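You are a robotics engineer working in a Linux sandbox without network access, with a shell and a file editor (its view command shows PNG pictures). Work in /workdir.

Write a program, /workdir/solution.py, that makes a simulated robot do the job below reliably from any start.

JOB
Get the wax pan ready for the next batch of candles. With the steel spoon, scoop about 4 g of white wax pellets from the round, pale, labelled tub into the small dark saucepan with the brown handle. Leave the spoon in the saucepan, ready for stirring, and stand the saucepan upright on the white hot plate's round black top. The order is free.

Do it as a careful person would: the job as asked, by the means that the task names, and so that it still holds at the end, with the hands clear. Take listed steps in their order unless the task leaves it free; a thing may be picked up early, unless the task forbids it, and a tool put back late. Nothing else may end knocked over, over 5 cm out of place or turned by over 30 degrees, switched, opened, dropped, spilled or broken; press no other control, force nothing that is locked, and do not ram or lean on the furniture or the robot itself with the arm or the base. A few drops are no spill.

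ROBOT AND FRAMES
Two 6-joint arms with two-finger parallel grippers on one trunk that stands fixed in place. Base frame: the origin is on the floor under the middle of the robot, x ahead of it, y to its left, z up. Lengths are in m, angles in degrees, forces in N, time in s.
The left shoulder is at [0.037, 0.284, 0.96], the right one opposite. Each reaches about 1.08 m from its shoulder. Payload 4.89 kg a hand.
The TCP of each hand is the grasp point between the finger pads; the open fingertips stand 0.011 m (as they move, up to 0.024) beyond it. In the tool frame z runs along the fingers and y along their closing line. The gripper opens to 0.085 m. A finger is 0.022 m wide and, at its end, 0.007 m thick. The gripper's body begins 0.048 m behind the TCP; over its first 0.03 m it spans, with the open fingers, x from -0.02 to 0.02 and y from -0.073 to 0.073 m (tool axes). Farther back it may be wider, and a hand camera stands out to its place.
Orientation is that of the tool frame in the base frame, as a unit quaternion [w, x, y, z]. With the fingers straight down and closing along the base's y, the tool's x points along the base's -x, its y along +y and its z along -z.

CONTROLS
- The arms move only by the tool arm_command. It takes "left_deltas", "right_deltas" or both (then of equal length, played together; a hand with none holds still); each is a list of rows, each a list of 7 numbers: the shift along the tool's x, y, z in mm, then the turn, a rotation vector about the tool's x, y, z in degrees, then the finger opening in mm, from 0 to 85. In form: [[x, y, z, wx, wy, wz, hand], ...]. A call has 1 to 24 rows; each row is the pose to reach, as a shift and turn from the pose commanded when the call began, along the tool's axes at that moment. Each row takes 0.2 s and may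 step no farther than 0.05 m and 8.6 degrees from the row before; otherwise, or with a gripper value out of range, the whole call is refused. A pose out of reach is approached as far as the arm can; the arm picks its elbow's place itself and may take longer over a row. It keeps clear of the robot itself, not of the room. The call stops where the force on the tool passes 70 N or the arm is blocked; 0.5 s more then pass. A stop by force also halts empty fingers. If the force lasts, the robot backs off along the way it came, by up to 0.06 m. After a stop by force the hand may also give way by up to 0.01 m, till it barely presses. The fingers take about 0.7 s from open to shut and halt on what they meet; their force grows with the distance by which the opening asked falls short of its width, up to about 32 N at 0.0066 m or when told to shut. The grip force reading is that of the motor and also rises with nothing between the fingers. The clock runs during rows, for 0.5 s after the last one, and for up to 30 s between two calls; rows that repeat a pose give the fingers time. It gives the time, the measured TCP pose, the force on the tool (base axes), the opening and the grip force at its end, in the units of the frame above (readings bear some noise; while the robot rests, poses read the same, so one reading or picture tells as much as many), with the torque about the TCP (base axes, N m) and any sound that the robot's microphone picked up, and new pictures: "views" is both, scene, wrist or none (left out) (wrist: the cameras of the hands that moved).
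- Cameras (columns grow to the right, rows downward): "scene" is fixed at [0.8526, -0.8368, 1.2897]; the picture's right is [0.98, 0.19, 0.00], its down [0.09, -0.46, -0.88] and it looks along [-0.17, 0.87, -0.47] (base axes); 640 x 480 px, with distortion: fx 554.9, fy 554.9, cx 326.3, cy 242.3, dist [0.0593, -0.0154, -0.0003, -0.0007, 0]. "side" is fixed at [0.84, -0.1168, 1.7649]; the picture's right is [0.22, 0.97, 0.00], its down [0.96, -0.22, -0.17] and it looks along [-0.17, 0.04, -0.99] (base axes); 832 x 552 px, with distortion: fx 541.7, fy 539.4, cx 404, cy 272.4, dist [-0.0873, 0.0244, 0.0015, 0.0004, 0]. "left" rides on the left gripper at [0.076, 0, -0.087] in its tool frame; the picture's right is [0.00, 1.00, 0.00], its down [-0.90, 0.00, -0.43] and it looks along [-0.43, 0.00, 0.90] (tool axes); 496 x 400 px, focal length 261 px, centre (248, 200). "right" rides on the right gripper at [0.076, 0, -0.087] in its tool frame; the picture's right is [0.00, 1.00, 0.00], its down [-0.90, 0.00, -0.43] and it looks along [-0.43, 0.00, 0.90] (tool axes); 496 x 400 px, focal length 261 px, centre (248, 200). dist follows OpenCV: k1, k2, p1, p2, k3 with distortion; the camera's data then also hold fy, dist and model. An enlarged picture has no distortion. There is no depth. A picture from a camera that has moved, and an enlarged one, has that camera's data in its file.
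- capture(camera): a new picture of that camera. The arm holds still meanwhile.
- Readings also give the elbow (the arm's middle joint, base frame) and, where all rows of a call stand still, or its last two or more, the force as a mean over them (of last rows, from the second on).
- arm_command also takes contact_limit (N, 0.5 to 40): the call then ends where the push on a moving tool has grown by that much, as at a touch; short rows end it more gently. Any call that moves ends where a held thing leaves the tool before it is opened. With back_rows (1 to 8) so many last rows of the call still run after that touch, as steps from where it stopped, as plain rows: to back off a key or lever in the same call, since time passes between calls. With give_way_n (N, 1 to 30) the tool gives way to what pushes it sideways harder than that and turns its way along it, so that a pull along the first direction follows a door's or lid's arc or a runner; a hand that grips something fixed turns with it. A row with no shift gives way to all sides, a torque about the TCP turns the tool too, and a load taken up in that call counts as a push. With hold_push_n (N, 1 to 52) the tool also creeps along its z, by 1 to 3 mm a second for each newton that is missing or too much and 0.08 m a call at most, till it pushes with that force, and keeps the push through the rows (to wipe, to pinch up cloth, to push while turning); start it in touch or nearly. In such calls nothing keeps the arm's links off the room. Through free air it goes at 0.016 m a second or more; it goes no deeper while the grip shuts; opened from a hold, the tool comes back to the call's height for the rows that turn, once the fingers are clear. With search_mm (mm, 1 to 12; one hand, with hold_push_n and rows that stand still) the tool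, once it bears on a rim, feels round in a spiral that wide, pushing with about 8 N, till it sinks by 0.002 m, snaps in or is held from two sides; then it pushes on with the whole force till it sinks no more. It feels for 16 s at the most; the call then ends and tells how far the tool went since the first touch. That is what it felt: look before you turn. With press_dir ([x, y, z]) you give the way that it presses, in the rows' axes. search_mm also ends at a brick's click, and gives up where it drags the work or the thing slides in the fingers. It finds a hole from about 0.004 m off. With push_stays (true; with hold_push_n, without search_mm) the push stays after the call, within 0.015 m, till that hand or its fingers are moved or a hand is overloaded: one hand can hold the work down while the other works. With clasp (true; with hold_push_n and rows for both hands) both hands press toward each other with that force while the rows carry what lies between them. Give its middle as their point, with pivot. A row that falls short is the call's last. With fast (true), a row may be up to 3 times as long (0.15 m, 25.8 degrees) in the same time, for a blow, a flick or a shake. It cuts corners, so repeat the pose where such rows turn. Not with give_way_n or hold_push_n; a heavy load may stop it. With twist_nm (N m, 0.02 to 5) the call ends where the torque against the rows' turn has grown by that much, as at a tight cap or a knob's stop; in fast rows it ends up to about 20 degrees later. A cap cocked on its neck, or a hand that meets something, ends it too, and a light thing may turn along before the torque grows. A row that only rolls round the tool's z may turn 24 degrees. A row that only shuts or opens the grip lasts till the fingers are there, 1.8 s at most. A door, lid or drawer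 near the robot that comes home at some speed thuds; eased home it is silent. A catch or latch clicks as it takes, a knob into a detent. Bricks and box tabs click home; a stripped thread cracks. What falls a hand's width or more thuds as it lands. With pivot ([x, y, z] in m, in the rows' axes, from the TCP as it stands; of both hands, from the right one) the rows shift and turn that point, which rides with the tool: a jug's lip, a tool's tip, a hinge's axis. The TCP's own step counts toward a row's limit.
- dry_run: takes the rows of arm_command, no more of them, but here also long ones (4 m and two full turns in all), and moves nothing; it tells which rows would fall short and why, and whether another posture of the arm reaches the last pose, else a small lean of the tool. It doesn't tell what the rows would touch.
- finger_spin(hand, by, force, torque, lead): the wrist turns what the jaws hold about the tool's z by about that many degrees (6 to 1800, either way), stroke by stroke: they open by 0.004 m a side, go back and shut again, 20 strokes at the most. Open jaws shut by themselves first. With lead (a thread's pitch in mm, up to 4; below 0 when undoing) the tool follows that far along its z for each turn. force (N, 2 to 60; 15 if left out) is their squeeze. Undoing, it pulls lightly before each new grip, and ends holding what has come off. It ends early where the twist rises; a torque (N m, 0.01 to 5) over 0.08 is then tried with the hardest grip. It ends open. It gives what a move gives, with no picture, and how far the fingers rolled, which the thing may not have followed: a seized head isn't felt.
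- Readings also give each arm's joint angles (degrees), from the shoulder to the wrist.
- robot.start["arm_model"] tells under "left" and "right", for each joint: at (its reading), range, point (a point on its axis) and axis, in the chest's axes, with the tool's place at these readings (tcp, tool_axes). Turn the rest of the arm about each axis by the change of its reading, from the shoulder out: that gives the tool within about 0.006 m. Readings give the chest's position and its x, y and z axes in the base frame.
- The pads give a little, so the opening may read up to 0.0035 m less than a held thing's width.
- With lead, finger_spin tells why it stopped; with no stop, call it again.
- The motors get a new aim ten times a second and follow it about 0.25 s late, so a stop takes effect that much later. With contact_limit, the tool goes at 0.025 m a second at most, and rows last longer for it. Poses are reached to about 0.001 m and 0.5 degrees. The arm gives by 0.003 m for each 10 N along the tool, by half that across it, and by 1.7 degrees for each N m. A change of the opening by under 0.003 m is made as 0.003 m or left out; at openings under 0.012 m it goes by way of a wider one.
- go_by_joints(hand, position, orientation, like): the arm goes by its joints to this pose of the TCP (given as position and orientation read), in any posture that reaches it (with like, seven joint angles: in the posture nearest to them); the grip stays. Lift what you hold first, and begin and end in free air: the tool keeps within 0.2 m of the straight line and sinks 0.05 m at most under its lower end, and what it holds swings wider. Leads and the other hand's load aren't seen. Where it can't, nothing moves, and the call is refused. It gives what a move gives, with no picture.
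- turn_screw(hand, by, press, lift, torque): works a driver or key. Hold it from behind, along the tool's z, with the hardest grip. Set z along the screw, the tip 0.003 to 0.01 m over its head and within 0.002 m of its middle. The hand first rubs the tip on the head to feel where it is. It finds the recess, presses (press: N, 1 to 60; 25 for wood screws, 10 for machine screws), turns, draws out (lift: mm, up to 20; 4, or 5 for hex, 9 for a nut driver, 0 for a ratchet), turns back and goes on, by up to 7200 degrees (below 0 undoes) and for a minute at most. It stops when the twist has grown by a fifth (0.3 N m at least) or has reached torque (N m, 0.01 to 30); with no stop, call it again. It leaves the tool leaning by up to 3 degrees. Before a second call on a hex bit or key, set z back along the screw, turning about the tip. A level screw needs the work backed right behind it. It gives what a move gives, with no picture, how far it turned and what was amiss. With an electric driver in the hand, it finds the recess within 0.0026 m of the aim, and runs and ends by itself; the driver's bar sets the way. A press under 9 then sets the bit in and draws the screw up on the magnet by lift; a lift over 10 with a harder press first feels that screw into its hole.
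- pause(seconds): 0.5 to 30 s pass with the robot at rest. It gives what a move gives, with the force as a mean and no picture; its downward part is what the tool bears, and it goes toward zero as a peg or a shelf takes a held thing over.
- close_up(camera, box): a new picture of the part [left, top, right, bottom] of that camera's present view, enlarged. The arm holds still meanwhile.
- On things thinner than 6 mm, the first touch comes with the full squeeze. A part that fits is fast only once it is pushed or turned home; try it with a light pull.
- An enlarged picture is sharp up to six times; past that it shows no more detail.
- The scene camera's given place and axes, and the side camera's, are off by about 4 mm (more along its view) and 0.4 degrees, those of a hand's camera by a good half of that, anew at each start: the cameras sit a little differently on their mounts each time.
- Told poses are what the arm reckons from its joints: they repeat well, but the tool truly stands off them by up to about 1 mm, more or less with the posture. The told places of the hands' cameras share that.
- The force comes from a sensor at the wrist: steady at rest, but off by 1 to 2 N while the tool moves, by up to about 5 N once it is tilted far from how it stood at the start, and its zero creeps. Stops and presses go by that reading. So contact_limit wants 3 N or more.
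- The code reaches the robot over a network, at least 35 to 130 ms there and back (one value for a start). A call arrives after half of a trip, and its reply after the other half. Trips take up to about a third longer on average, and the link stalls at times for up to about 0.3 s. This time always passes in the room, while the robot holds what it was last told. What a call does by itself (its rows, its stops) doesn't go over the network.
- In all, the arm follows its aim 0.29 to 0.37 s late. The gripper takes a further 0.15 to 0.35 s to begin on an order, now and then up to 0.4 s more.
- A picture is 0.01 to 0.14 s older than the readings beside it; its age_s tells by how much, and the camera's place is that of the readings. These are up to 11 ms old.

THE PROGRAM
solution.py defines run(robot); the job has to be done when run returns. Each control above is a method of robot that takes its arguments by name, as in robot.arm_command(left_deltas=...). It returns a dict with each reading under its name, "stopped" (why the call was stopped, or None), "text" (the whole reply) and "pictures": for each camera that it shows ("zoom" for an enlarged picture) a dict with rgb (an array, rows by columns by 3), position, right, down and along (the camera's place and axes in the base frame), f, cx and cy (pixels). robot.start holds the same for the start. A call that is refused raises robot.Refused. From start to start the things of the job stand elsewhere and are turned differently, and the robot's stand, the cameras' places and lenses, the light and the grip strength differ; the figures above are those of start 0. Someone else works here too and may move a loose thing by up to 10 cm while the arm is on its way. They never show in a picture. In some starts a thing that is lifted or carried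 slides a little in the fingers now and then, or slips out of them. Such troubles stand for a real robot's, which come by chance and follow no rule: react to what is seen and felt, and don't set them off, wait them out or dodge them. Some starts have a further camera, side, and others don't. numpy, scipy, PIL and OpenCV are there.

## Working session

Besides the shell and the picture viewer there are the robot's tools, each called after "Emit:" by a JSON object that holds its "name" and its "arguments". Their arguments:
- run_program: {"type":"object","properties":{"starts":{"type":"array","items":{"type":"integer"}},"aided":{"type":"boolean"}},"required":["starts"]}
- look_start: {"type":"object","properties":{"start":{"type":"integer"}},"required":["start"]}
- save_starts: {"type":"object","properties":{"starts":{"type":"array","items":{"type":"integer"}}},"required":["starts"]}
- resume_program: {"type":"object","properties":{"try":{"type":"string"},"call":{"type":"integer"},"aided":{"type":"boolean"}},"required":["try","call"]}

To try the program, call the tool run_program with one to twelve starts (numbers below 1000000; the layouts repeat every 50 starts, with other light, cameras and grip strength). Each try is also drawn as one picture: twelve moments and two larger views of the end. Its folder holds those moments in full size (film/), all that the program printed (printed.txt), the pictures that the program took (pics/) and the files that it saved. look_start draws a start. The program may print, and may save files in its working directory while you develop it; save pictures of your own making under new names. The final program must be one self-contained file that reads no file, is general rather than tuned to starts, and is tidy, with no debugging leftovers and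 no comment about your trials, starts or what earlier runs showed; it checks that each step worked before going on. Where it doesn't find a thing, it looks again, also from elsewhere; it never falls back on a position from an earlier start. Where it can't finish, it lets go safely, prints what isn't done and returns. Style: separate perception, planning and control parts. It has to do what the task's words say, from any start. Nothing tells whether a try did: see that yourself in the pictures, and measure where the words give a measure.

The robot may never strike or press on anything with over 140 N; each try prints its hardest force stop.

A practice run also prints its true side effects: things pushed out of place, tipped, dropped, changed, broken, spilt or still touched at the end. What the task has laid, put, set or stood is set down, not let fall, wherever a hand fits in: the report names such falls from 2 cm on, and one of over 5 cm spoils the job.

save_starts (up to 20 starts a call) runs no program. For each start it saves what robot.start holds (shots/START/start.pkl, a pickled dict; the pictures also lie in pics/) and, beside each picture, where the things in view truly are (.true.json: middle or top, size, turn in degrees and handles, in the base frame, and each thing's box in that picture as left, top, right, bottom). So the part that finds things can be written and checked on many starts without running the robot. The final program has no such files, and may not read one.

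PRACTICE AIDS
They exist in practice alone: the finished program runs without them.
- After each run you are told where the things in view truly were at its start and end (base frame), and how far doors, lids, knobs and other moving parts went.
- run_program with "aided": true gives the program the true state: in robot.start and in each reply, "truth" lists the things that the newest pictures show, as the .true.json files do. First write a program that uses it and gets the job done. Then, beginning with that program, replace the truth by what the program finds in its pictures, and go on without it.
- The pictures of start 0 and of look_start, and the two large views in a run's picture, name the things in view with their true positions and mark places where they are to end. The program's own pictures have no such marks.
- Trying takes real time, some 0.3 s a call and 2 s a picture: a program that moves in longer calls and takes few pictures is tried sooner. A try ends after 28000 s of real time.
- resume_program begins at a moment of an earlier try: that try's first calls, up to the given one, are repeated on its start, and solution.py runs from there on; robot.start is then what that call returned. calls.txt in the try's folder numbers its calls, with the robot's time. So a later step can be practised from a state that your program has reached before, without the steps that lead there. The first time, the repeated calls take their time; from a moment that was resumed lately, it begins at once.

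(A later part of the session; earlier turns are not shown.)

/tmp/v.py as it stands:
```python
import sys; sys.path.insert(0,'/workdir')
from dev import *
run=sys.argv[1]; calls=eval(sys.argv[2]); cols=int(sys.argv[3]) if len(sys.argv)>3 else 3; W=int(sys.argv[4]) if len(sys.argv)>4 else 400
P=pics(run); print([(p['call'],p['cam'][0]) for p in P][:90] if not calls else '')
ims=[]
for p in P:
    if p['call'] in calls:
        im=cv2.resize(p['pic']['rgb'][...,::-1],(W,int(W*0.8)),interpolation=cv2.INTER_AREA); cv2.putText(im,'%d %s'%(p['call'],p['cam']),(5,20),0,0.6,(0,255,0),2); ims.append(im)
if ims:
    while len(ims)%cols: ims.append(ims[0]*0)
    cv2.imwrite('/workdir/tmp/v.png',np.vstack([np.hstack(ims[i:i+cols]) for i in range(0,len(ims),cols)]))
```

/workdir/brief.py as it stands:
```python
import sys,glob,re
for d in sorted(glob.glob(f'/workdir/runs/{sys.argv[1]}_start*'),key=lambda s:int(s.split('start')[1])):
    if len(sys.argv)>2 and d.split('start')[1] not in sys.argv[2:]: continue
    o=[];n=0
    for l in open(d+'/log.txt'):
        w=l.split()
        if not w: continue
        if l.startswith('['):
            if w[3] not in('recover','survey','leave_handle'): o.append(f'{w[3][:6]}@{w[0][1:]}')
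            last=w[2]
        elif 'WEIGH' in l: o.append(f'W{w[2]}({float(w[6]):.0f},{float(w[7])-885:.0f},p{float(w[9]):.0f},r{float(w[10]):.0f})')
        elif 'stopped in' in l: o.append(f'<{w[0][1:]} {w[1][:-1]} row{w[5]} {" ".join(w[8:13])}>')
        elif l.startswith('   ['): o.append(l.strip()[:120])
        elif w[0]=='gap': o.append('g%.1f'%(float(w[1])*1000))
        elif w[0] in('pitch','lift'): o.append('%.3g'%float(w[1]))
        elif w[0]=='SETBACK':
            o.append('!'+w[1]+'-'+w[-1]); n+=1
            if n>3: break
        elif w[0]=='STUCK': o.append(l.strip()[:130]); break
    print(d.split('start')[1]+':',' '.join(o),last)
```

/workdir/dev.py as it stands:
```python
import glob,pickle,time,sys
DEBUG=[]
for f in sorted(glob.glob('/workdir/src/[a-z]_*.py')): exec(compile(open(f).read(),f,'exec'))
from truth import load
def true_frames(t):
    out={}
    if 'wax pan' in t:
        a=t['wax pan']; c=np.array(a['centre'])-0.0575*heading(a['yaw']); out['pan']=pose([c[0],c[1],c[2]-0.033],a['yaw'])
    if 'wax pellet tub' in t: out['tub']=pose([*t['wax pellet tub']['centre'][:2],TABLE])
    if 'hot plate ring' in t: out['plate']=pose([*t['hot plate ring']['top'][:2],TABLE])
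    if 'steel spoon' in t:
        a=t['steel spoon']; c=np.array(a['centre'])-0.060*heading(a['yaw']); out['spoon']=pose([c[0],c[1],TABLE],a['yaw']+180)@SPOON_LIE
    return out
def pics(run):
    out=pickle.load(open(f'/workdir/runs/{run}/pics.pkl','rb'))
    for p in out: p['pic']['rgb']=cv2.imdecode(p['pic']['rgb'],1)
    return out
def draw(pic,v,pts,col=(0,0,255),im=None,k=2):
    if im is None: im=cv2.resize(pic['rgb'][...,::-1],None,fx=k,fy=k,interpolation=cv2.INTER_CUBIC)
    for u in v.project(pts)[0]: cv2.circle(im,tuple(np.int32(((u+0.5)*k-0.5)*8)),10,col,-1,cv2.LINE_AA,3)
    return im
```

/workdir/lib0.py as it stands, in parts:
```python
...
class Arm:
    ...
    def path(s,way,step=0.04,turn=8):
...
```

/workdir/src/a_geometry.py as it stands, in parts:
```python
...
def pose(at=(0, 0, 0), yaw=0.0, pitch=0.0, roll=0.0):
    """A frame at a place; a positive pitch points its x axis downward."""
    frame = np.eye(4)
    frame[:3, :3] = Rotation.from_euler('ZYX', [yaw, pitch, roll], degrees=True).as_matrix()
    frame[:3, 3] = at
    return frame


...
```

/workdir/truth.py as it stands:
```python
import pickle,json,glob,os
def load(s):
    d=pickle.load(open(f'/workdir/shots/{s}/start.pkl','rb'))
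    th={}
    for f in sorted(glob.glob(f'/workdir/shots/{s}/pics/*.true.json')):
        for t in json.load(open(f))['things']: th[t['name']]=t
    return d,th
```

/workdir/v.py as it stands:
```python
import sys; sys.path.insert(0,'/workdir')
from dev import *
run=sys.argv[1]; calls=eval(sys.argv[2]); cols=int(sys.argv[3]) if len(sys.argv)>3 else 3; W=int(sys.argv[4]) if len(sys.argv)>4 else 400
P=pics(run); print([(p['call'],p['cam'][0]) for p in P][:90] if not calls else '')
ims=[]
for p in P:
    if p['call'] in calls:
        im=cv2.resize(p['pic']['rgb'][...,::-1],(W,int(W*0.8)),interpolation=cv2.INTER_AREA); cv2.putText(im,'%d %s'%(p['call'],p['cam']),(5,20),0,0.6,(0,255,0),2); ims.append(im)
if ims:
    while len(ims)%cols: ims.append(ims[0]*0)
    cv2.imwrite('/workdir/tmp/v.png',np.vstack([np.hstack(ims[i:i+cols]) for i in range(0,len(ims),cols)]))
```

Emit:
{"name": "run_program", "arguments": {"starts": [1,3,6,7,8,11,12,13,14,15,16,17], "aided": true}}

```text
start 1: the program ran to its end; ended at 187 s after 82 calls; force stops 0; side effects: spilled 4 ml or g; spoon is still touched; something was spilt; picture: runs/028_start1/film.png
truly, at the start (base frame, m): steel spoon middle [0.835, -0.109, 0.769], turned -89.0 degrees; wax pellet tub middle [0.767, -0.27, 0.798], turned -172.0 degrees; wax pan middle [0.635, 0.223, 0.793], turned 3.0 degrees; hot plate ring top [0.905, 0.047, 0.826], turned -90.0 degrees
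truly, at the end (base frame, m): steel spoon middle [0.641, -0.236, 0.902], turned -86.0 degrees; wax pellet tub middle [0.775, -0.266, 0.798], turned -173.0 degrees; wax pan middle [0.635, 0.223, 0.793], turned 3.0 degrees; hot plate ring top [0.905, 0.047, 0.826], turned -90.0 degrees; hot plate knob middle [0.817, 0.018, 0.792], turned to -0.0 degrees (shut 0.0, open 240.0); hot plate middle [0.9, 0.049, 0.794], turned -87.0 degrees; square felt mat middle [0.908, 0.05, 0.761], its own corners [[0.815, 0.143, 0.761], [0.818, -0.044, 0.761], [1.0, -0.042, 0.761], [0.998, 0.145, 0.761]], 100% lying open; wax-filled foil mould middle [0.919, -0.154, 0.767], turned 93.0 degrees; foil mould middle [0.971, -0.089, 0.767], turned 145.0 degrees; foil mould middle [0.956, -0.136, 0.767], turned 129.0 degrees; foil mould middle [0.921, -0.341, 0.767], turned 58.0 degrees; foil mould middle [1.003, -0.115, 0.767], turned -135.0 degrees; foil mould middle [0.979, -0.182, 0.767], turned -69.0 degrees; foil mould middle [1.011, -0.156, 0.767], turned -87.0 degrees; foil mould middle [0.996, -0.29, 0.767], turned -119.0 degrees; foil mould middle [0.998, -0.331, 0.767], turned -81.0 degrees
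truly, parts that move: hot plate knob turns from 0 (shut) to 240 (open) degrees: 0 at the start, 0 to 0 on the way, -0 at the end
est 3.97
Stopping: cal.
Done, with about 4.0 g of pellets.

start 3: the program ran to its end; ended at 259 s after 109 calls; force stops 0; side effects: spilled 5 ml or g; spoon is still touched; something was spilt; picture: runs/028_start3/film.png
truly, at the start (base frame, m): steel spoon middle [0.866, -0.174, 0.769], turned -93.0 degrees; wax pellet tub middle [0.612, -0.255, 0.798], turned -75.0 degrees; wax pan middle [0.698, 0.148, 0.793], turned 66.0 degrees; hot plate ring top [0.946, -0.023, 0.826], turned -94.0 degrees
truly, at the end (base frame, m): steel spoon middle [0.719, -0.295, 0.902], turned -90.0 degrees; wax pellet tub middle [0.613, -0.236, 0.798], turned -76.0 degrees; wax pan middle [0.698, 0.148, 0.793], turned 66.0 degrees; hot plate ring top [0.946, -0.023, 0.826], turned -94.0 degrees; hot plate knob middle [0.856, -0.046, 0.792], turned to -0.0 degrees (shut 0.0, open 240.0); hot plate middle [0.941, -0.02, 0.794], turned -91.0 degrees; square felt mat middle [0.949, -0.02, 0.761], its own corners [[0.863, 0.079, 0.761], [0.853, -0.108, 0.761], [1.035, -0.118, 0.761], [1.045, 0.069, 0.761]], 100% lying open; foil mould middle [0.936, -0.411, 0.767], turned 54.0 degrees; hot plate cord middle [1.038, 0.257, 0.798]; wax-filled foil mould middle [0.947, -0.224, 0.767], turned 89.0 degrees; foil mould middle [1.003, -0.163, 0.767], turned 141.0 degrees; lilac paint jar lid middle [1.126, 0.188, 0.817], turned -79.0 degrees; lilac paint jar middle [1.126, 0.188, 0.79], turned -79.0 degrees; foil mould middle [0.985, -0.208, 0.767], turned 125.0 degrees; gel medium jar lid middle [1.035, 0.324, 0.792], turned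 -68.0 degrees; foil mould middle [1.015, -0.365, 0.767], turned -122.0 degrees
truly, parts that move: hot plate knob turns from 0 (shut) to 240 (open) degrees: 0 at the start, 0 to 0 on the way, -0 at the end
est 3.59
Stopping: cal.
Done, with about 3.6 g of pellets.

start 6: the program ran to its end; ended at 352 s after 140 calls; force stops 0; side effects: something was spilt; picture: runs/028_start6/film.png
truly, at the start (base frame, m): steel spoon middle [0.866, -0.012, 0.769], turned -84.0 degrees; wax pellet tub middle [0.633, -0.177, 0.798], turned 50.0 degrees; wax pan middle [0.676, 0.21, 0.793], turned -121.0 degrees; hot plate ring top [0.919, 0.151, 0.826], turned -84.0 degrees
truly, at the end (base frame, m): steel spoon middle [0.725, 0.027, 0.77], turned -85.0 degrees; wax pellet tub middle [0.633, -0.177, 0.798], turned 50.0 degrees; wax pan middle [0.622, 0.234, 0.793], turned 111.0 degrees; hot plate ring top [0.919, 0.151, 0.826], turned -84.0 degrees; hot plate knob middle [0.835, 0.113, 0.792], turned to -0.0 degrees (shut 0.0, open 240.0); hot plate middle [0.914, 0.152, 0.794], turned -82.0 degrees; square felt mat middle [0.923, 0.154, 0.761], its own corners [[0.821, 0.237, 0.761], [0.842, 0.051, 0.761], [1.023, 0.072, 0.761], [1.002, 0.258, 0.761]], 100% lying open; wax-filled foil mould middle [0.954, -0.048, 0.767], turned 99.0 degrees; foil mould middle [0.989, -0.026, 0.767], turned 134.0 degrees; foil mould middle [0.999, 0.022, 0.767], turned 151.0 degrees; foil mould middle [1.016, -0.069, 0.767], turned -63.0 degrees; foil mould middle [1.034, -0.001, 0.767], turned -129.0 degrees; foil mould middle [1.046, -0.04, 0.767], turned -81.0 degrees; foil mould middle [1.061, -0.079, 0.767], turned 61.0 degrees; foil mould middle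 [0.974, -0.234, 0.767], turned 64.0 degrees; foil mould middle [1.102, -0.026, 0.768], turned 16.0 degrees
truly, parts that move: hot plate knob turns from 0 (shut) to 240 (open) degrees: 0 at the start, 0 to 0 on the way, -0 at the end; blue socket switch turns from -13 (shut) to 13 (open) degrees: 13 at the start, 13 to 13 on the way, 13 at the end; second yellow socket switch turns from -13 (shut) to 13 (open) degrees: 13 at the start, 13 to 13 on the way, 13 at the end
The spoon slipped out of the fingers; looking again.
The spoon lay badly in the fingers; looking again.
The spoon was not between the fingers; looking again.
Stopping: cal.
Done, with about 2.7 g of pellets.

start 7: the program ran to its end; ended at 201 s after 81 calls; force stops 0; side effects: spilled 4 ml or g; spoon is still touched; something was spilt; picture: runs/028_start7/film.png
truly, at the start (base frame, m): steel spoon middle [0.916, -0.086, 0.769], turned -88.0 degrees; wax pellet tub middle [0.683, -0.024, 0.798], turned -96.0 degrees; wax pan middle [0.733, 0.294, 0.793], turned 76.0 degrees; hot plate ring top [0.983, 0.072, 0.826], turned -89.0 degrees
truly, at the end (base frame, m): steel spoon middle [0.68, -0.154, 0.905], turned -90.0 degrees; wax pellet tub middle [0.679, -0.011, 0.798], turned -96.0 degrees; wax pan middle [0.662, 0.195, 0.793], turned 111.0 degrees; hot plate ring top [0.983, 0.072, 0.826], turned -89.0 degrees; wax-filled foil mould middle [1.001, -0.129, 0.767], turned 94.0 degrees; hot plate knob middle [0.896, 0.041, 0.792], turned to -0.0 degrees (shut 0.0, open 240.0); foil mould middle [1.038, -0.11, 0.767], turned 130.0 degrees; foil mould middle [1.006, -0.316, 0.767], turned 59.0 degrees; foil mould middle [1.061, -0.156, 0.767],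 turned -68.0 degrees; foil mould middle [1.052, -0.063, 0.767], turned 146.0 degrees; hot plate middle [0.978, 0.073, 0.794], turned -86.0 degrees; foil mould middle [1.084, -0.089, 0.767], turned -134.0 degrees; foil mould middle [1.093, -0.129, 0.767], turned -86.0 degrees; square felt mat middle [0.986, 0.075, 0.761], its own corners [[0.891, 0.166, 0.761], [0.897, -0.021, 0.761], [1.08, -0.016, 0.761], [1.074, 0.172, 0.761]], 100% lying open; foil mould middle [1.081, -0.263, 0.767], turned -117.0 degrees; foil mould middle [1.105, -0.169, 0.767], turned 57.0 degrees
truly, parts that move: hot plate knob turns from 0 (shut) to 240 (open) degrees: 0 at the start, 0 to 0 on the way, -0 at the end; blue socket switch turns from -13 (shut) to 13 (open) degrees: 13 at the start, 13 to 13 on the way, 13 at the end; second yellow socket switch turns from -13 (shut) to 13 (open) degrees: 13 at the start, 13 to 13 on the way, 13 at the end
est 3.69
Stopping: cal.
Done, with about 3.7 g of pellets.

start 8: the program ran to its end; ended at 16 s after 10 calls; force stops 0; side effects: none; picture: runs/028_start8/film.png
truly, at the start (base frame, m): steel spoon middle [0.92, -0.018, 0.769], turned -85.0 degrees; wax pellet tub middle [0.714, -0.093, 0.798], turned 94.0 degrees; wax pan middle [0.749, 0.092, 0.793], turned 94.0 degrees; hot plate ring top [0.977, 0.143, 0.826], turned -86.0 degrees
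truly, at the end (base frame, m): steel spoon middle [0.92, -0.018, 0.769], turned -85.0 degrees; wax pellet tub middle [0.714, -0.093, 0.798], turned 94.0 degrees; wax pan middle [0.749, 0.092, 0.793], turned 94.0 degrees; hot plate ring top [0.977, 0.143, 0.826], turned -86.0 degrees
truly, parts that move: hot plate knob turns from 0 (shut) to 240 (open) degrees: 0 at the start, 0 to 0 on the way, 0 at the end
Stopping: found no way to reach the spoon.
Done, with about 0.0 g of pellets.

start 11: the program ran to its end; ended at 251 s after 100 calls; force stops 0; side effects: spilled 5 ml or g; spoon is still touched; something was spilt; picture: runs/028_start11/film.png
truly, at the start (base frame, m): steel spoon middle [0.864, -0.159, 0.769], turned -92.0 degrees; wax pellet tub middle [0.649, -0.227, 0.798], turned 103.0 degrees; wax pan middle [0.701, -0.003, 0.793], turned 69.0 degrees; hot plate ring top [0.942, -0.006, 0.826], turned -93.0 degrees; foil mould middle [0.938, -0.395, 0.767], turned 55.0 degrees; hot plate knob middle [0.853, -0.03, 0.792], turned to 0.0 degrees (shut 0.0, open 240.0); wax-filled foil mould middle [0.946, -0.207, 0.767], turned 90.0 degrees
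truly, at the end (base frame, m): steel spoon middle [0.76, -0.294, 0.906], turned -90.0 degrees; wax pellet tub middle [0.646, -0.215, 0.798], turned 103.0 degrees; wax pan middle [0.701, -0.003, 0.793], turned 69.0 degrees; hot plate ring top [0.942, -0.006, 0.826], turned -93.0 degrees; hot plate knob middle [0.853, -0.03, 0.792], turned to -0.0 degrees (shut 0.0, open 240.0); foil mould middle [0.938, -0.395, 0.767], turned 55.0 degrees; hot plate middle [0.937, -0.004, 0.794], turned -90.0 degrees; wax-filled foil mould middle [0.946, -0.207, 0.767], turned 90.0 degrees; square felt mat middle [0.946, -0.003, 0.761], its own corners [[0.857, 0.095, 0.761], [0.85, -0.092, 0.761], [1.032, -0.1, 0.761], [1.04, 0.087, 0.761]], 100% lying open; foil mould middle [1.016, -0.347, 0.767], turned -122.0 degrees; foil mould middle [1.015, -0.389, 0.767], turned -84.0 degrees; foil mould middle [1.004, -0.238, 0.767], turned -72.0 degrees; foil mould middle [0.984, -0.191, 0.767], turned 126.0 degrees; foil mould middle [1.055, -0.332, 0.767], turned 135.0 degrees; foil mould middle [1.047, -0.254, 0.767], turned 53.0 degrees; foil mould middle [1.038, -0.214, 0.767], turned -90.0 degrees
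truly, parts that move: hot plate knob turns from 0 (shut) to 240 (open) degrees: 0 at the start, 0 to 0 on the way, -0 at the end; blue socket switch turns from -13 (shut) to 13 (open) degrees: 13 at the start, 13 to 13 on the way, 13 at the end
est 4.23
Stopping: cal.
Done, with about 4.2 g of pellets.

start 12: the program ran to its end; ended at 398 s after 161 calls; force stops 0; side effects: spilled 4 ml or g; something was spilt; picture: runs/028_start12/film.png
truly, at the start (base frame, m): steel spoon middle [0.901, -0.23, 0.769], turned -95.0 degrees; wax pellet tub middle [0.689, -0.28, 0.798], turned -1.0 degrees; wax pan middle [0.722, 0.14, 0.793], turned -144.0 degrees; hot plate ring top [0.987, -0.082, 0.826], turned -96.0 degrees
truly, at the end (base frame, m): steel spoon middle [0.742, -0.022, 0.77], turned -89.0 degrees; wax pellet tub middle [0.688, -0.279, 0.798], turned 0.0 degrees; wax pan middle [0.696, 0.163, 0.793], turned 116.0 degrees; hot plate ring top [0.986, -0.08, 0.826], turned -98.0 degrees; foil mould middle [0.961, -0.47, 0.767], turned 52.0 degrees; foil mould middle [1.039, -0.468, 0.767], turned -87.0 degrees; foil mould middle [1.042, -0.427, 0.767], turned -125.0 degrees; wax-filled foil mould middle [0.979, -0.283, 0.767], turned 87.0 degrees; foil mould middle [1.036, -0.317, 0.767], turned -75.0 degrees; foil mould middle [1.081, -0.414, 0.767], turned 132.0 degrees; foil mould middle [1.018, -0.269, 0.767], turned 123.0 degrees; foil mould middle [1.078, -0.336, 0.767], turned 50.0 degrees; foil mould middle [1.106, -0.379, 0.767], turned 13.0 degrees; foil mould middle [1.071, -0.295, 0.767], turned -93.0 degrees; foil mould middle [1.038, -0.225, 0.767], turned 139.0 degrees; foil mould middle [1.067, -0.254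, 0.767], turned -141.0 degrees
truly, parts that move: hot plate knob turns from 0 (shut) to 240 (open) degrees: 0 at the start, 0 to 0 on the way, 0 at the end; blue socket switch turns from -13 (shut) to 13 (open) degrees: 13 at the start, 13 to 13 on the way, 13 at the end; second yellow socket switch turns from -13 (shut) to 13 (open) degrees: 13 at the start, 13 to 13 on the way, 13 at the end; green socket switch turns from -13 (shut) to 13 (open) degrees: 13 at the start, 13 to 13 on the way, 13 at the end
The spoon slipped out of the fingers; looking again.
The spoon slipped out of the fingers; looking again.
The spoon lay badly in the fingers; looking again.
Stopping: cal.
Done, with about 3.4 g of pellets.

start 13: the program ran to its end; ended at 230 s after 89 calls; force stops 0; side effects: spilled 4 ml or g; spoon is still touched; something was spilt; picture: runs/028_start13/film.png
truly, at the start (base frame, m): steel spoon middle [0.827, -0.215, 0.769], turned -95.0 degrees; wax pellet tub middle [0.592, -0.25, 0.798], turned 9.0 degrees; wax pan middle [0.713, 0.181, 0.793], turned 60.0 degrees; hot plate ring top [0.912, -0.066, 0.826], turned -96.0 degrees; hot plate knob middle [0.822, -0.086, 0.792], turned to 0.0 degrees (shut 0.0, open 240.0); wax-filled foil mould middle [0.906, -0.267, 0.767], turned 87.0 degrees; hot plate middle [0.907, -0.064, 0.794], turned -93.0 degrees; phone charger middle [0.877, 0.407, 0.771], turned -98.0 degrees
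truly, at the end (base frame, m): steel spoon middle [0.681, -0.336, 0.902], turned -88.0 degrees; wax pellet tub middle [0.591, -0.246, 0.798], turned 8.0 degrees; wax pan middle [0.713, 0.181, 0.793], turned 60.0 degrees; hot plate ring top [0.912, -0.066, 0.826], turned -96.0 degrees; hot plate knob middle [0.822, -0.086, 0.792], turned to -0.0 degrees (shut 0.0, open 240.0); hot plate middle [0.907, -0.064, 0.794], turned -93.0 degrees; square felt mat middle [0.916, -0.063, 0.761], its own corners [[0.832, 0.039, 0.761], [0.816, -0.148, 0.761], [0.998, -0.164, 0.761], [1.014, 0.023, 0.761]], 100% lying open; foil mould middle [0.89, -0.454, 0.767], turned 52.0 degrees; wax-filled foil mould middle [0.906, -0.267, 0.767], turned 87.0 degrees; foil mould middle [0.964, -0.208, 0.767], turned 139.0 degrees; foil mould middle [0.945, -0.253, 0.767], turned 123.0 degrees; foil mould middle [0.97, -0.41, 0.767], turned -124.0 degrees; foil mould middle [0.994, -0.237, 0.767], turned -140.0 degrees; foil mould middle [0.963, -0.301, 0.767], turned -75.0 degrees; foil mould middle [0.967, -0.451, 0.767], turned -87.0 degrees; foil mould middle [0.998, -0.278, 0.767], turned -92.0 degrees
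truly, parts that move: hot plate knob turns from 0 (shut) to 240 (open) degrees: 0 at the start, 0 to 0 on the way, -0 at the end
The spoon slipped out of the fingers; looking again.
est 4.08
Stopping: cal.
Done, with about 4.2 g of pellets.

start 14: the program ran to its end; ended at 258 s after 102 calls; force stops 0; side effects: spilled 3 ml or g; spoon was dropped, not set down; something was spilt; picture: runs/028_start14/film.png
truly, at the start (base frame, m): steel spoon middle [0.899, -0.218, 0.769], turned -96.0 degrees; wax pellet tub middle [0.705, -0.02, 0.798], turned 16.0 degrees; wax pan middle [0.767, 0.245, 0.793], turned 75.0 degrees; hot plate ring top [0.985, -0.07, 0.826], turned -96.0 degrees
truly, at the end (base frame, m): steel spoon middle [0.721, -0.166, 0.768], turned -76.0 degrees; wax pellet tub middle [0.702, -0.01, 0.798], turned 17.0 degrees; wax pan middle [0.68, 0.197, 0.793], turned 111.0 degrees; hot plate ring top [0.985, -0.07, 0.826], turned -96.0 degrees; hot plate knob middle [0.895, -0.09, 0.792], turned to -0.0 degrees (shut 0.0, open 240.0); hot plate middle [0.98, -0.068, 0.794], turned -94.0 degrees; wax-filled foil mould middle [0.977, -0.272, 0.767], turned 87.0 degrees; square felt mat middle [0.989, -0.068, 0.761], its own corners [[0.906, 0.035, 0.761], [0.888, -0.151, 0.761], [1.07, -0.169, 0.761], [1.088, 0.017, 0.761]], 100% lying open; foil mould middle [0.958, -0.458, 0.767], turned 52.0 degrees; foil mould middle [1.016, -0.258, 0.767], turned 122.0 degrees; foil mould middle [1.033, -0.306, 0.767], turned -75.0 degrees; foil mould middle [1.036, -0.213, 0.767], turned 139.0 degrees; foil mould middle [1.039, -0.415, 0.767], turned -125.0 degrees; foil mould middle [1.065, -0.243, 0.767], turned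 -141.0 degrees; foil mould middle [1.068, -0.284, 0.767], turned -93.0 degrees; foil mould middle [1.036, -0.457, 0.767], turned -87.0 degrees
truly, parts that move: hot plate knob turns from 0 (shut) to 240 (open) degrees: 0 at the start, 0 to 0 on the way, -0 at the end; blue socket switch turns from -13 (shut) to 13 (open) degrees: 13 at the start, 13 to 13 on the way, 13 at the end; second yellow socket switch turns from -13 (shut) to 13 (open) degrees: 13 at the start, 13 to 13 on the way, 13 at the end; green socket switch turns from -13 (shut) to 13 (open) degrees: 13 at the start, 13 to 13 on the way, 13 at the end
Stopping: the left arm was held up (stopped in row 1 (right hand): the held thing left the tool; the commanded pose is now the measured one).
Done, with about 2.8 g of pellets.

start 15: the program ran to its end; ended at 387 s after 153 calls; force stops 0; side effects: spilled 4 ml or g; something was spilt; picture: runs/028_start15/film.png
truly, at the start (base frame, m): steel spoon middle [0.853, -0.231, 0.769], turned -94.0 degrees; wax pellet tub middle [0.735, -0.28, 0.798], turned -46.0 degrees; wax pan middle [0.669, 0.073, 0.793], turned 53.0 degrees; hot plate ring top [0.935, -0.081, 0.826], turned -94.0 degrees
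truly, at the end (base frame, m): steel spoon middle [0.597, -0.186, 0.77], turned -92.0 degrees; wax pellet tub middle [0.734, -0.279, 0.798], turned -46.0 degrees; wax pan middle [0.669, 0.073, 0.793], turned 53.0 degrees; hot plate ring top [0.935, -0.081, 0.826], turned -94.0 degrees; foil mould middle [0.921, -0.469, 0.767], turned 54.0 degrees; wax-filled foil mould middle [0.933, -0.282, 0.767], turned 89.0 degrees; foil mould middle [0.998, -0.465, 0.767], turned -85.0 degrees; foil mould middle [1.0, -0.423, 0.767], turned -123.0 degrees; foil mould middle [0.991, -0.314, 0.767], turned -73.0 degrees; foil mould middle [0.972, -0.267, 0.767], turned 124.0 degrees; hot plate knob middle [0.845, -0.103, 0.792], turned to -0.0 degrees (shut 0.0, open 240.0); foil mould middle [1.039, -0.409, 0.767], turned 133.0 degrees
truly, parts that move: hot plate knob turns from 0 (shut) to 240 (open) degrees: 0 at the start, 0 to 0 on the way, -0 at the end; blue socket switch turns from -13 (shut) to 13 (open) degrees: 13 at the start, 13 to 13 on the way, 13 at the end
The spoon slipped out of the fingers; looking again.
The spoon slipped out of the fingers; looking again.
The spoon lay badly in the fingers; looking again.
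Stopping: cal.
Done, with about 4.1 g of pellets.

start 16: the program ran to its end; ended at 243 s after 87 calls; force stops 0; side effects: none; picture: runs/028_start16/film.png
truly, at the start (base frame, m): steel spoon middle [0.895, -0.207, 0.769], turned -94.0 degrees; wax pellet tub middle [0.669, -0.281, 0.798], turned -170.0 degrees; wax pan middle [0.697, 0.024, 0.793], turned -37.0 degrees; hot plate ring top [0.978, -0.058, 0.826], turned -95.0 degrees
truly, at the end (base frame, m): steel spoon middle [0.794, -0.169, 0.768], turned -72.0 degrees; wax pellet tub middle [0.669, -0.281, 0.798], turned -170.0 degrees; wax pan middle [0.68, 0.113, 0.793], turned 109.0 degrees; hot plate ring top [0.978, -0.058, 0.826], turned -95.0 degrees; hot plate knob middle [0.889, -0.079, 0.792], turned to -0.0 degrees (shut 0.0, open 240.0); hot plate middle [0.974, -0.056, 0.794], turned -93.0 degrees; wax-filled foil mould middle [0.975, -0.259, 0.767], turned 88.0 degrees; square felt mat middle [0.982, -0.055, 0.761], its own corners [[0.898, 0.046, 0.761], [0.884, -0.141, 0.761], [1.065, -0.155, 0.761], [1.08, 0.031, 0.761]], 100% lying open; foil mould middle [1.013, -0.245, 0.767], turned 124.0 degrees; foil mould middle [1.032, -0.2, 0.767], turned 140.0 degrees; foil mould middle [1.032, -0.292, 0.767], turned -74.0 degrees; foil mould middle [1.062, -0.228, 0.767], turned -140.0 degrees; foil mould middle [1.066, -0.27, 0.767], turned -92.0 degrees; foil mould middle [1.075, -0.31, 0.767], turned 51.0 degrees; foil mould middle [0.96, -0.446, 0.767], turned 53.0 degrees; foil mould middle [1.04, -0.402, 0.767], turned -124.0 degrees
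truly, parts that move: hot plate knob turns from 0 (shut) to 240 (open) degrees: 0 at the start, 0 to 0 on the way, -0 at the end; blue socket switch turns from -13 (shut) to 13 (open) degrees: 13 at the start, 13 to 13 on the way, 13 at the end
The spoon slipped out of the fingers; looking again.
The spoon was not between the fingers; looking again.
The spoon was not between the fingers; looking again.
Stopping: cal.
Done, with about 0.0 g of pellets.

start 17: the program ran to its end; ended at 152 s after 60 calls; force stops 0; side effects: spilled 5 ml or g; spoon is still touched; something was spilt; picture: runs/028_start17/film.png
truly, at the start (base frame, m): steel spoon middle [0.873, -0.002, 0.769], turned -84.0 degrees; wax pellet tub middle [0.759, -0.115, 0.798], turned -149.0 degrees; wax pan middle [0.596, 0.154, 0.793], turned 89.0 degrees; hot plate ring top [0.928, 0.159, 0.826], turned -85.0 degrees; hot plate knob middle [0.844, 0.123, 0.792], turned to 0.0 degrees (shut 0.0, open 240.0)
truly, at the end (base frame, m): steel spoon middle [0.642, -0.155, 0.904], turned -89.0 degrees; wax pellet tub middle [0.757, -0.108, 0.798], turned -149.0 degrees; wax pan middle [0.596, 0.154, 0.793], turned 89.0 degrees; hot plate ring top [0.928, 0.159, 0.826], turned -85.0 degrees; hot plate knob middle [0.844, 0.123, 0.792], turned to -0.0 degrees (shut 0.0, open 240.0); hot plate middle [0.923, 0.161, 0.794], turned -82.0 degrees; wax-filled foil mould middle [0.96, -0.04, 0.767], turned 98.0 degrees; square felt mat middle [0.932, 0.163, 0.761], its own corners [[0.831, 0.247, 0.761], [0.85, 0.061, 0.761], [1.031, 0.079, 0.761], [1.012, 0.265, 0.761]], 100% lying open; foil mould middle [0.996, -0.018, 0.767], turned 134.0 degrees; foil mould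 middle [1.006, 0.029, 0.767], turned 150.0 degrees; foil mould middle [1.022, -0.062, 0.767], turned -64.0 degrees; foil mould middle [1.041, 0.006, 0.767], turned -130.0 degrees; foil mould middle [1.052, -0.034, 0.767], turned -82.0 degrees; foil mould middle [1.067, -0.072, 0.767], turned 61.0 degrees; foil mould middle [1.109, -0.019, 0.768], turned 15.0 degrees; foil mould middle [0.978, -0.226, 0.767], turned 63.0 degrees
truly, parts that move: hot plate knob turns from 0 (shut) to 240 (open) degrees: 0 at the start, 0 to 0 on the way, -0 at the end
est 4.32
Stopping: cal.
Done, with about 4.3 g of pellets.
```

```bash
cd /workdir; sed -i "s/('recover','survey','leave_handle')/('recover','survey','leave','near_spoon','pinch_neck')/" brief.py; python brief.py 028 | sed 's/STUCK cal.*r=/r=/'
```

```text
1: park_s@10 g13.2 hand_o@23 g13.2 g2.5 W0.00(-178,-6,p27,r-1) scoop@44 0.001 W4.51(-179,-8,p27,r-1) shed@57 46.9 W3.97(-180,-5,p27,r2) W0.00(-179,-7,p27,r2) r=403]
3: park_s@10 g12.8 hand_o@23 g13.6 g2.4 W0.00(-237,-6,p26,r-2) scoop@44 0.001 W2.91(-238,-7,p27,r0) W0.00(-237,-5,p28,r1) scoop@68 0.0057 W2.67(-234,-8,p26,r-2) shed@81 75.7 W0.68(-237,-8,p27,r1) W0.00(-238,-6,p27,r2) r=511]
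6: take_h@13 g17.6 park_s@21 g12.8 hand_o@34 g12.8 g2.3 W0.00(-98,-2,p27,r1) scoop@55 0.001 W2.72(-105,-1,p27,r2) <71 t=176.5 row10 the held thing left the> !spoon-fingers park_s@81 g12.8 hand_o@94 g13.2 g0.0 put_sp@115 !spoon-fingers hand_o@134 !spoon-fingers r=859]
7: take_h@13 g17.6 park_s@20 g12.9 hand_o@34 g14.0 g2.5 W0.00(-98,-7,p26,r-0) scoop@55 0.001 W3.69(-99,-7,p27,r-0) W0.00(-100,-6,p27,r-0) r=403]
8: park_s@10 STUCK found no way to reach the spoon [('work', 1045), ('take_spoon', 1118), ('park_spoon', 1144), ('needed', 1020)] r=122]
11: park_s@10 g13.6 hand_o@25 g13.6 g2.4 W0.00(-237,-4,p26,r-1) scoop@48 0.001 W3.23(-236,-4,p27,r-1) W0.00(-236,-5,p26,r0) scoop@72 0.0064 W1.00(-238,-2,p27,r-1) W0.00(-236,-3,p28,r1) r=507]
12: take_h@13 g17.6 park_s@21 g12.8 hand_o@34 g13.2 g2.4 W0.00(-282,-3,p26,r0) scoop@56 0.001 W4.97(-285,-5,p27,r0) shed@69 53 W3.43(-286,-5,p27,r2) W0.06(-282,-6,p28,r2) scoop@92 <93 t=221.7 row9 the held thing left the> !spoon-fingers park_s@104 g13.2 <111 t=273.7 row7 the held thing left the> !spoon-fingers park_s@122 g13.6 hand_o@135 g13.2 g0.0 put_sp@156 !spoon-fingers r=992]
13: park_s@10 g13.3 <17 t=50.4 row5 the held thing left the> !spoon-fingers park_s@29 g13.3 hand_o@42 g13.3 g2.2 W0.00(-278,1,p26,r1) scoop@63 0.001 W4.23(-285,2,p27,r1) W0.15(-281,-2,p27,r2) r=416]
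14: take_h@13 g17.2 park_s@20 g13.2 hand_o@34 g13.2 g2.4 W0.00(-102,-2,p27,r-0) scoop@55 0.001 W2.78(-101,-2,p27,r-1) W3.89(-107,-1,p30,r-5) W3.68(-90,-6,p27,r-8) <97 t=246.1 row1 the held thing left the> <TUCK th rowheld in row 1 (right hand):> let_go@97 put_sp@97 r=667]
15: park_s@10 g12.7 <17 t=48.4 row5 the held thing left the> !spoon-fingers park_s@29 g12.4 hand_o@42 g13.2 g2.4 W0.00(-284,-3,p26,r0) scoop@63 0.001 W3.15(-288,-3,p28,r1) W0.00(-284,-6,p26,r0) scoop@87 0.0062 W0.91(-284,-4,p27,r4) <104 t=271.4 row15 the held thing left the> !spoon-fingers park_s@114 g13.2 hand_o@127 g13.2 g0.0 put_sp@148 !spoon-fingers r=882]
16: take_h@13 g17.5 park_s@21 g13.3 hand_o@35 g14.0 <40 t=112.6 row8 the held thing left the> !spoon-fingers hand_o@53 !spoon-fingers park_s@68 g13.3 hand_o@81 !spoon-fingers r=528]
17: hand_o@13 g13.3 g2.4 W0.00(-104,-5,p27,r0) scoop@34 0.001 W4.32(-106,-3,p26,r0) W0.00(-103,-7,p28,r1) r=277]
```

```bash
cd /workdir && cat > /tmp/a.py <<'EOF'
import sys; sys.path.insert(0,'/workdir')
from dev import *
def P(t,s):
    f=pose(t[s+'_position']); f[:3,:3]=Rotation.from_quat(np.roll(t[s+'_orientation'],-1)).as_matrix(); return f
for run,a,b in (('6',43,73),('12',76,95),('14',62,99),('15',84,106)):
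    T=pickle.load(open(f'runs/028_start{run}/trace.pkl','rb'))
    print(run,' '.join('%d%s@%.0f:%.1f/%.0f%s'%(t['n'],(t['hand'] or ['c'])[0][0],t['clock'],t['right_opening']*1000,t['right_finger_force'],'(p%.0f z%.0f)!'%(np.degrees(np.arcsin(-P(t,'right')[2,2])),P(t,'right')[2,3]*1000-760) if t['stopped'] else '') for t in T if a<=t['n']<=b and t['hand']))
for run,a,b,s in (('12',108,113,'right'),('13',14,19,'right'),('15',14,19,'right'),('16',37,42,'left')):
    T=pickle.load(open(f'runs/028_start{run}/trace.pkl','rb'))
    print(run,' '.join('%d@%.1f:%.1f/%.0f z%.0f%s'%(t['n'],t['clock'],t[s+'_opening']*1000,t[s+'_finger_force'],P(t,s)[2,3]*1000-760,'!' if t['stopped'] else '') for t in T if a<=t['n']<=b and t['hand']))
print(T[0].keys())
EOF
python /tmp/a.py; grep -h -i "thud\|sound\|heard\|clat" runs/028*/log.txt | head
```

```text
6 43r@113:2.3/34 44l@115:2.3/34 45l@116:2.3/34 46l@120:2.3/33 47r@122:2.3/34 48r@125:2.3/34 49l@129:2.3/34 51l@130:2.3/34 53l@131:2.3/34 55l@136:2.3/34 56r@138:2.3/34 58r@141:2.3/33 59r@147:2.3/34 60r@150:2.3/34 61r@152:2.3/33 62l@157:2.3/33 64l@158:2.3/33 66l@160:2.3/34 68l@165:2.3/34 69r@169:2.3/34 70r@174:2.1/33 71r@176:0.0/32(p50 z152)! 72r@180:0.0/32 73l@184:0.0/32
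12 77l@184:2.4/30 79l@186:2.4/30 81l@190:2.4/30 82r@193:2.4/30 83r@199:2.4/30 84r@203:2.4/30 85r@205:2.4/30 86l@211:2.4/30 88l@212:2.4/30 90l@214:2.4/30 92l@219:2.4/30 93r@222:0.0/28(p19 z187)! 94r@226:0.0/29 95l@231:0.0/29
14 62l@165:2.4/22 64l@166:2.4/22 66l@168:2.4/22 68l@172:2.4/22 69r@175:2.4/22 70r@181:2.4/22 71r@185:2.4/21 72r@188:2.4/22 73l@192:2.4/22 75l@193:2.4/22 77l@194:2.4/22 79l@199:2.4/22 80r@202:2.4/22 81r@207:5.9/26 82r@212:2.0/22 83r@213:2.0/22 84l@218:2.0/21 86l@219:2.0/22 88l@220:2.0/22 90l@224:2.0/22 91r@228:2.0/22 92r@234:0.4/20 93r@238:0.4/20 94r@241:0.4/20 95l@245:0.0/22 97l@246:0.0/22(p15 z170)! 98r@248:0.0/22 99r@251:0.0/23
15 85l@216:2.4/18 87l@221:2.4/18 88r@224:2.4/18 90r@227:1.9/18 91r@233:1.9/18 92r@236:1.9/18 93r@239:1.9/18 94l@244:1.9/18 96l@246:1.9/18 98l@247:1.9/18 100l@253:1.9/18 101r@258:1.9/18 102r@264:1.9/17 103r@268:1.9/17 104r@271:0.0/19(p17 z167)! 105r@274:0.0/19 106l@277:0.0/19
12 108@269.3:26.0/0 z24! 109@270.2:26.0/0 z25 110@271.7:13.2/36 z25 111@273.7:0.0/29 z37! 112@275.6:0.0/30 z140 113@278.6:0.0/28 z340
13 14@46.8:25.9/0 z27! 15@47.6:25.9/0 z28 16@49.1:13.3/23 z28 17@50.4:0.0/19 z40! 18@52.1:0.0/19 z140 19@55.1:0.0/18 z340
15 14@44.5:25.6/0 z28! 15@45.4:25.6/0 z28 16@46.9:12.7/23 z29 17@48.4:0.0/19 z41! 18@50.1:0.0/20 z140 19@53.5:0.0/19 z340
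16 37@108.0:26.5/0 z27! 38@109.0:26.5/0 z28 39@110.5:14.0/36 z28 40@112.6:0.0/29 z55! 41@114.4:0.0/29 z140 42@117.1:0.0/29 z404
dict_keys(['n', 'name', 'hand', 'stopped', 'clock', 'left_position', 'left_orientation', 'left_contact_force', 'left_moment', 'left_opening', 'left_finger_force', 'left_joint angles', 'left_elbow', 'right_position', 'right_orientation', 'right_contact_force', 'right_moment', 'right_opening', 'right_finger_force', 'right_joint angles', 'right_elbow'])
```

```bash
cd /workdir && cat > /tmp/a.py <<'EOF'
import sys; sys.path.insert(0,'/workdir')
from dev import *
import re
ims=[]
for run in sorted(glob.glob('runs/02[68]_start*')):
    last=None;o=[]
    for p in pics(run[5:]):
        t=p['truth'].get('steel spoon')
        k=(t.get('tilt'),t.get('foot_top_z'),t['centre'][2],t.get('upside_down'))
        if k!=last and t['centre'][2]<0.8: o.append((p['call'],*k,[x for x in t if x not in('name','centre','size','yaw','tilt','foot_top_z','box','handles')]))
        last=k
    if len(o)>1: print(run[5:],*[' '.join(str(x) for x in q if x not in(None,[]))+';' for q in o])
for run,calls in (('6',(94,101,134)),('16',(53,81)),('15',(134,))):
    for p in pics('028_start'+run):
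        if p['call'] in calls: im=p['pic']['rgb'][...,::-1].copy(); cv2.putText(im,'%s %d %s'%(run,p['call'],p['cam']),(5,20),0,0.6,(0,255,0),2); ims.append(im[:300])
cv2.imwrite('tmp/v.png',np.vstack([np.hstack(ims[:3]),np.hstack(ims[3:6])]))
EOF
python /tmp/a.py; grep -h "find spoon\|track spoon" runs/028_start{6,16}/log.txt | cut -c1-140
```

```text
026_start1 0 14 [0.755, 0.783] 0.769; 22 11 [0.756, 0.781] 0.768;
026_start10 0 14 [0.755, 0.783] 0.769; 22 0 [0.76, 0.778] 0.769; 46 11 [0.756, 0.781] 0.768; 95 3 [0.751, 0.779] 0.765; 152 4 [0.751, 0.779] 0.765; 190 6 [0.749, 0.78] 0.765;
026_start13 0 14 [0.755, 0.783] 0.769; 22 11 [0.756, 0.782] 0.769; 114 175 [0.754, 0.786] 0.77;
026_start14 0 14 [0.755, 0.783] 0.769; 80 11 [0.756, 0.783] 0.77;
026_start2 0 14 [0.755, 0.783] 0.769; 37 11 [0.756, 0.781] 0.768;
026_start5 0 14 [0.755, 0.783] 0.769; 33 9 [0.757, 0.781] 0.769;
026_start6 0 14 [0.755, 0.783] 0.769; 89 156 [-0.01, 0.035] 0.012; 93 175 [-0.006, 0.026] 0.01;
028_start1 0 14 [0.755, 0.783] 0.769; 23 11 [0.756, 0.781] 0.768;
028_start11 0 14 [0.755, 0.783] 0.769; 25 11 [0.756, 0.781] 0.768;
028_start12 0 14 [0.755, 0.783] 0.769; 34 11 [0.756, 0.781] 0.768; 97 175 [0.754, 0.786] 0.77; 151 175 [0.754, 0.786] 0.77;
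028_start13 0 14 [0.755, 0.783] 0.769; 21 15 [0.755, 0.783] 0.769; 42 11 [0.756, 0.781] 0.768;
028_start14 0 14 [0.755, 0.783] 0.769; 34 11 [0.756, 0.781] 0.768; 96 10 [0.758, 0.791] 0.775;
028_start15 0 14 [0.755, 0.783] 0.769; 21 25 [0.752, 0.786] 0.769; 42 0 [0.76, 0.777] 0.768; 107 175 [0.754, 0.786] 0.77; 143 175 [0.754, 0.786] 0.77;
028_start16 0 14 [0.755, 0.783] 0.769; 35 11 [0.756, 0.781] 0.768;
028_start3 0 14 [0.755, 0.783] 0.769; 23 11 [0.756, 0.781] 0.768;
028_start6 0 14 [0.755, 0.783] 0.769; 34 0 [0.759, 0.777] 0.768; 74 175 [0.754, 0.786] 0.77; 94 174 [0.753, 0.787] 0.77; 110 175 [0.754, 0.786] 0.77;
028_start7 0 14 [0.755, 0.783] 0.769; 34 11 [0.756, 0.781] 0.768;
  find spoon 855.8 49.3 771.5 96.9 0.0 0.0 best agree 0.75 true 859.7 47.7 771.5 96.0 0.0 0.0
  track spoon agree 0.67 [0.4, 1.9, 0.0] true [-3.5, 3.5, 0.0]
  track spoon agree 0.92 [5.2, -5.3, 0.0] true [-1.0, 1.8, 0.0]
  find spoon 729.0 17.2 771.5 161.1 0.0 0.0 best agree 0.85 true 732.3 16.5 771.5 164.0 0.0 0.0
  track spoon agree 0.88 [-2.0, -0.5, 0.0] true [-5.4, 0.2, 0.0]
  track spoon agree 0.84 [-1.6, -1.9, 0.0] true [0.6, 1.1, 0.0]
  find spoon 716.6 86.6 771.5 91.7 0.0 -13.5 best agree 0.88 true 718.9 87.0 771.5 92.0 0.0 0.0
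  track spoon agree 0.87 [1.5, 1.8, 0.0] true [-0.9, 1.4, 0.0]
  find spoon 899.6 -146.7 771.5 88.4 0.0 13.5 best agree 0.76 true 899.2 -147.1 771.5 86.0 0.0 0.0
  track spoon agree 0.50 [3.1, -0.2, 0.0] true [3.5, 0.2, 0.0]
  track spoon agree 0.90 [-3.5, -3.2, 0.0] true [-1.1, -2.1, 0.0]
  find spoon 753.4 -121.3 771.5 110.7 0.0 13.5 best agree 0.86 true 751.5 -124.0 771.5 111.0 0.0 0.0
  track spoon agree 0.92 [-2.7, -5.6, 0.0] true [-0.8, -2.9, 0.0]
  find spoon 770.9 -112.1 771.5 101.8 0.0 13.5 best agree 0.87 true 769.5 -115.3 771.5 102.0 0.0 0.0
  track spoon agree 0.92 [1.8, -0.7, 0.0] true [3.2, 2.5, 0.0]
  track spoon agree 0.92 [-1.0, -4.7, 0.0] true [-1.6, -3.1, 0.0]
```

View /workdir/tmp/v.png

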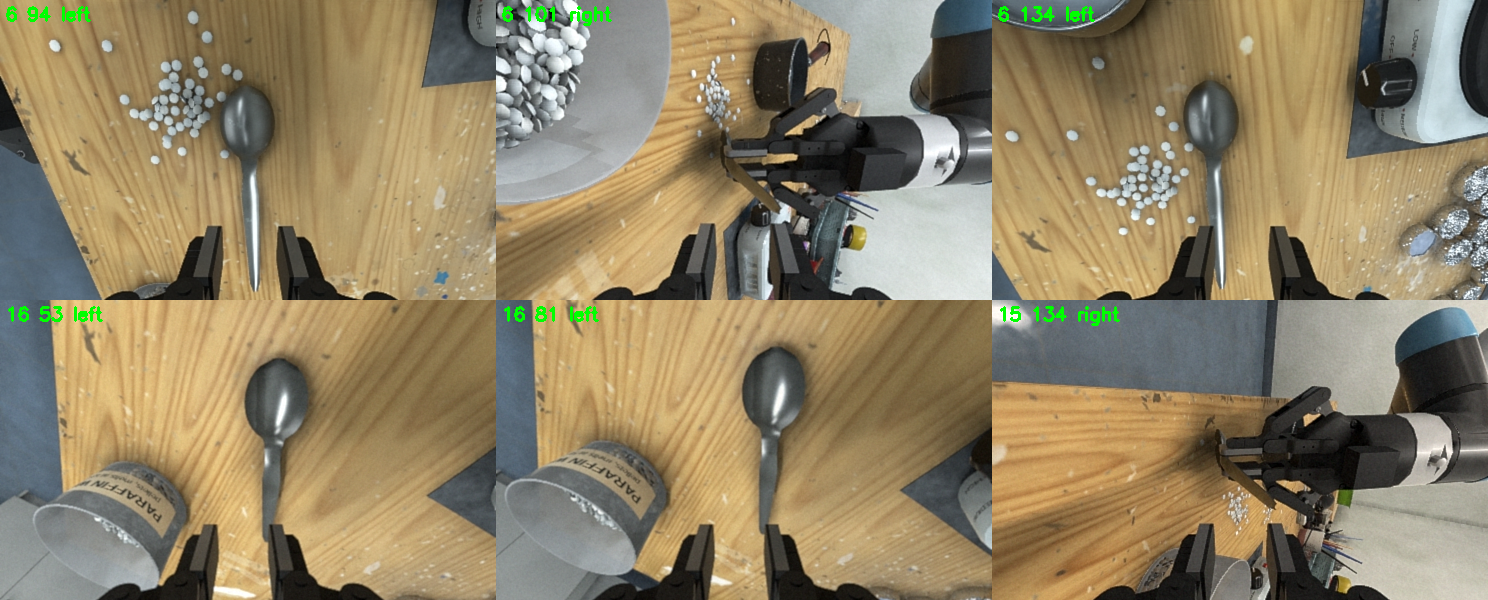

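```bash
cd /workdir && cat > tr.py <<'EOF'
from dev import *
def P(t,s):
    f=pose(t[s+'_position']); f[:3,:3]=Rotation.from_quat(np.roll(t[s+'_orientation'],-1)).as_matrix(); return f
if __name__=='__main__':
    run,s,a,b=sys.argv[1],sys.argv[2],int(sys.argv[3]),int(sys.argv[4])
    T=pickle.load(open(f'runs/{run}/trace.pkl','rb'))
    print(run,' '.join('%d@%.1f:%.1f/%.0f z%.0f f%s%s'%(t['n'],t['clock'],t[s+'_opening']*1000,t[s+'_finger_force'],P(t,s)[2,3]*1000-760,np.round(t[s+'_contact_force']).astype(int).tolist(),'!' if t['stopped'] else '') for t in T if a<=t['n']<=b and s in t['hand']))
EOF
python tr.py 028_start16 left 33 58; python tr.py 028_start16 left 78 87; python tr.py 028_start6 left 130 140; python v.py 028_start16 "[35,53]" 2 500
```

```text
028_start16 33@99.2:26.5/0 z225 f[1, 0, 0] 34@104.0:26.5/0 z119 f[1, 0, 1] 36@106.0:26.5/0 z41 f[0, 0, 0] 37@108.0:26.5/0 z27 f[1, 0, 2]! 38@109.0:26.5/0 z28 f[1, 0, 1] 39@110.5:14.0/36 z28 f[1, 0, 1] 40@112.6:0.0/29 z55 f[2, -1, 1]! 41@114.4:0.0/29 z140 f[2, 0, 1] 42@117.1:0.0/29 z404 f[1, 0, 0] 44@118.6:0.0/29 z427 f[1, 0, 1] 46@122.0:0.0/29 z340 f[1, -1, 1] 52@160.1:26.1/0 z114 f[2, 0, 0] 54@163.0:26.1/0 z43 f[2, 0, 0] 55@165.1:26.1/0 z29 f[2, 0, 1]! 56@166.0:26.1/0 z30 f[1, 0, 0] 57@167.8:3.5/31 z30 f[2, 0, 0] 58@169.3:26.1/0 z30 f[2, 0, 0]
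028_start16 80@231.7:26.1/0 z119 f[2, 0, 0] 82@234.6:26.1/0 z43 f[2, 0, 1] 83@236.6:26.1/0 z29 f[2, 0, 2]! 84@237.6:26.1/0 z30 f[2, 0, 0] 85@239.2:3.5/31 z30 f[2, 0, 0] 86@240.7:26.1/0 z30 f[2, 0, 0] 87@242.7:26.1/0 z140 f[2, 0, 0]
028_start6 132@340.5:26.5/0 z134 f[0, 0, 1] 133@341.5:26.5/0 z121 f[0, 0, 1] 135@343.5:26.5/0 z41 f[0, 0, 1] 136@345.6:26.5/0 z27 f[0, 1, 1]! 137@346.5:26.5/0 z28 f[0, 0, 1] 138@348.3:0.0/32 z28 f[0, 0, 1] 139@349.9:26.0/0 z28 f[0, 0, 1] 140@351.9:26.0/0 z140 f[0, 0, 0]
```

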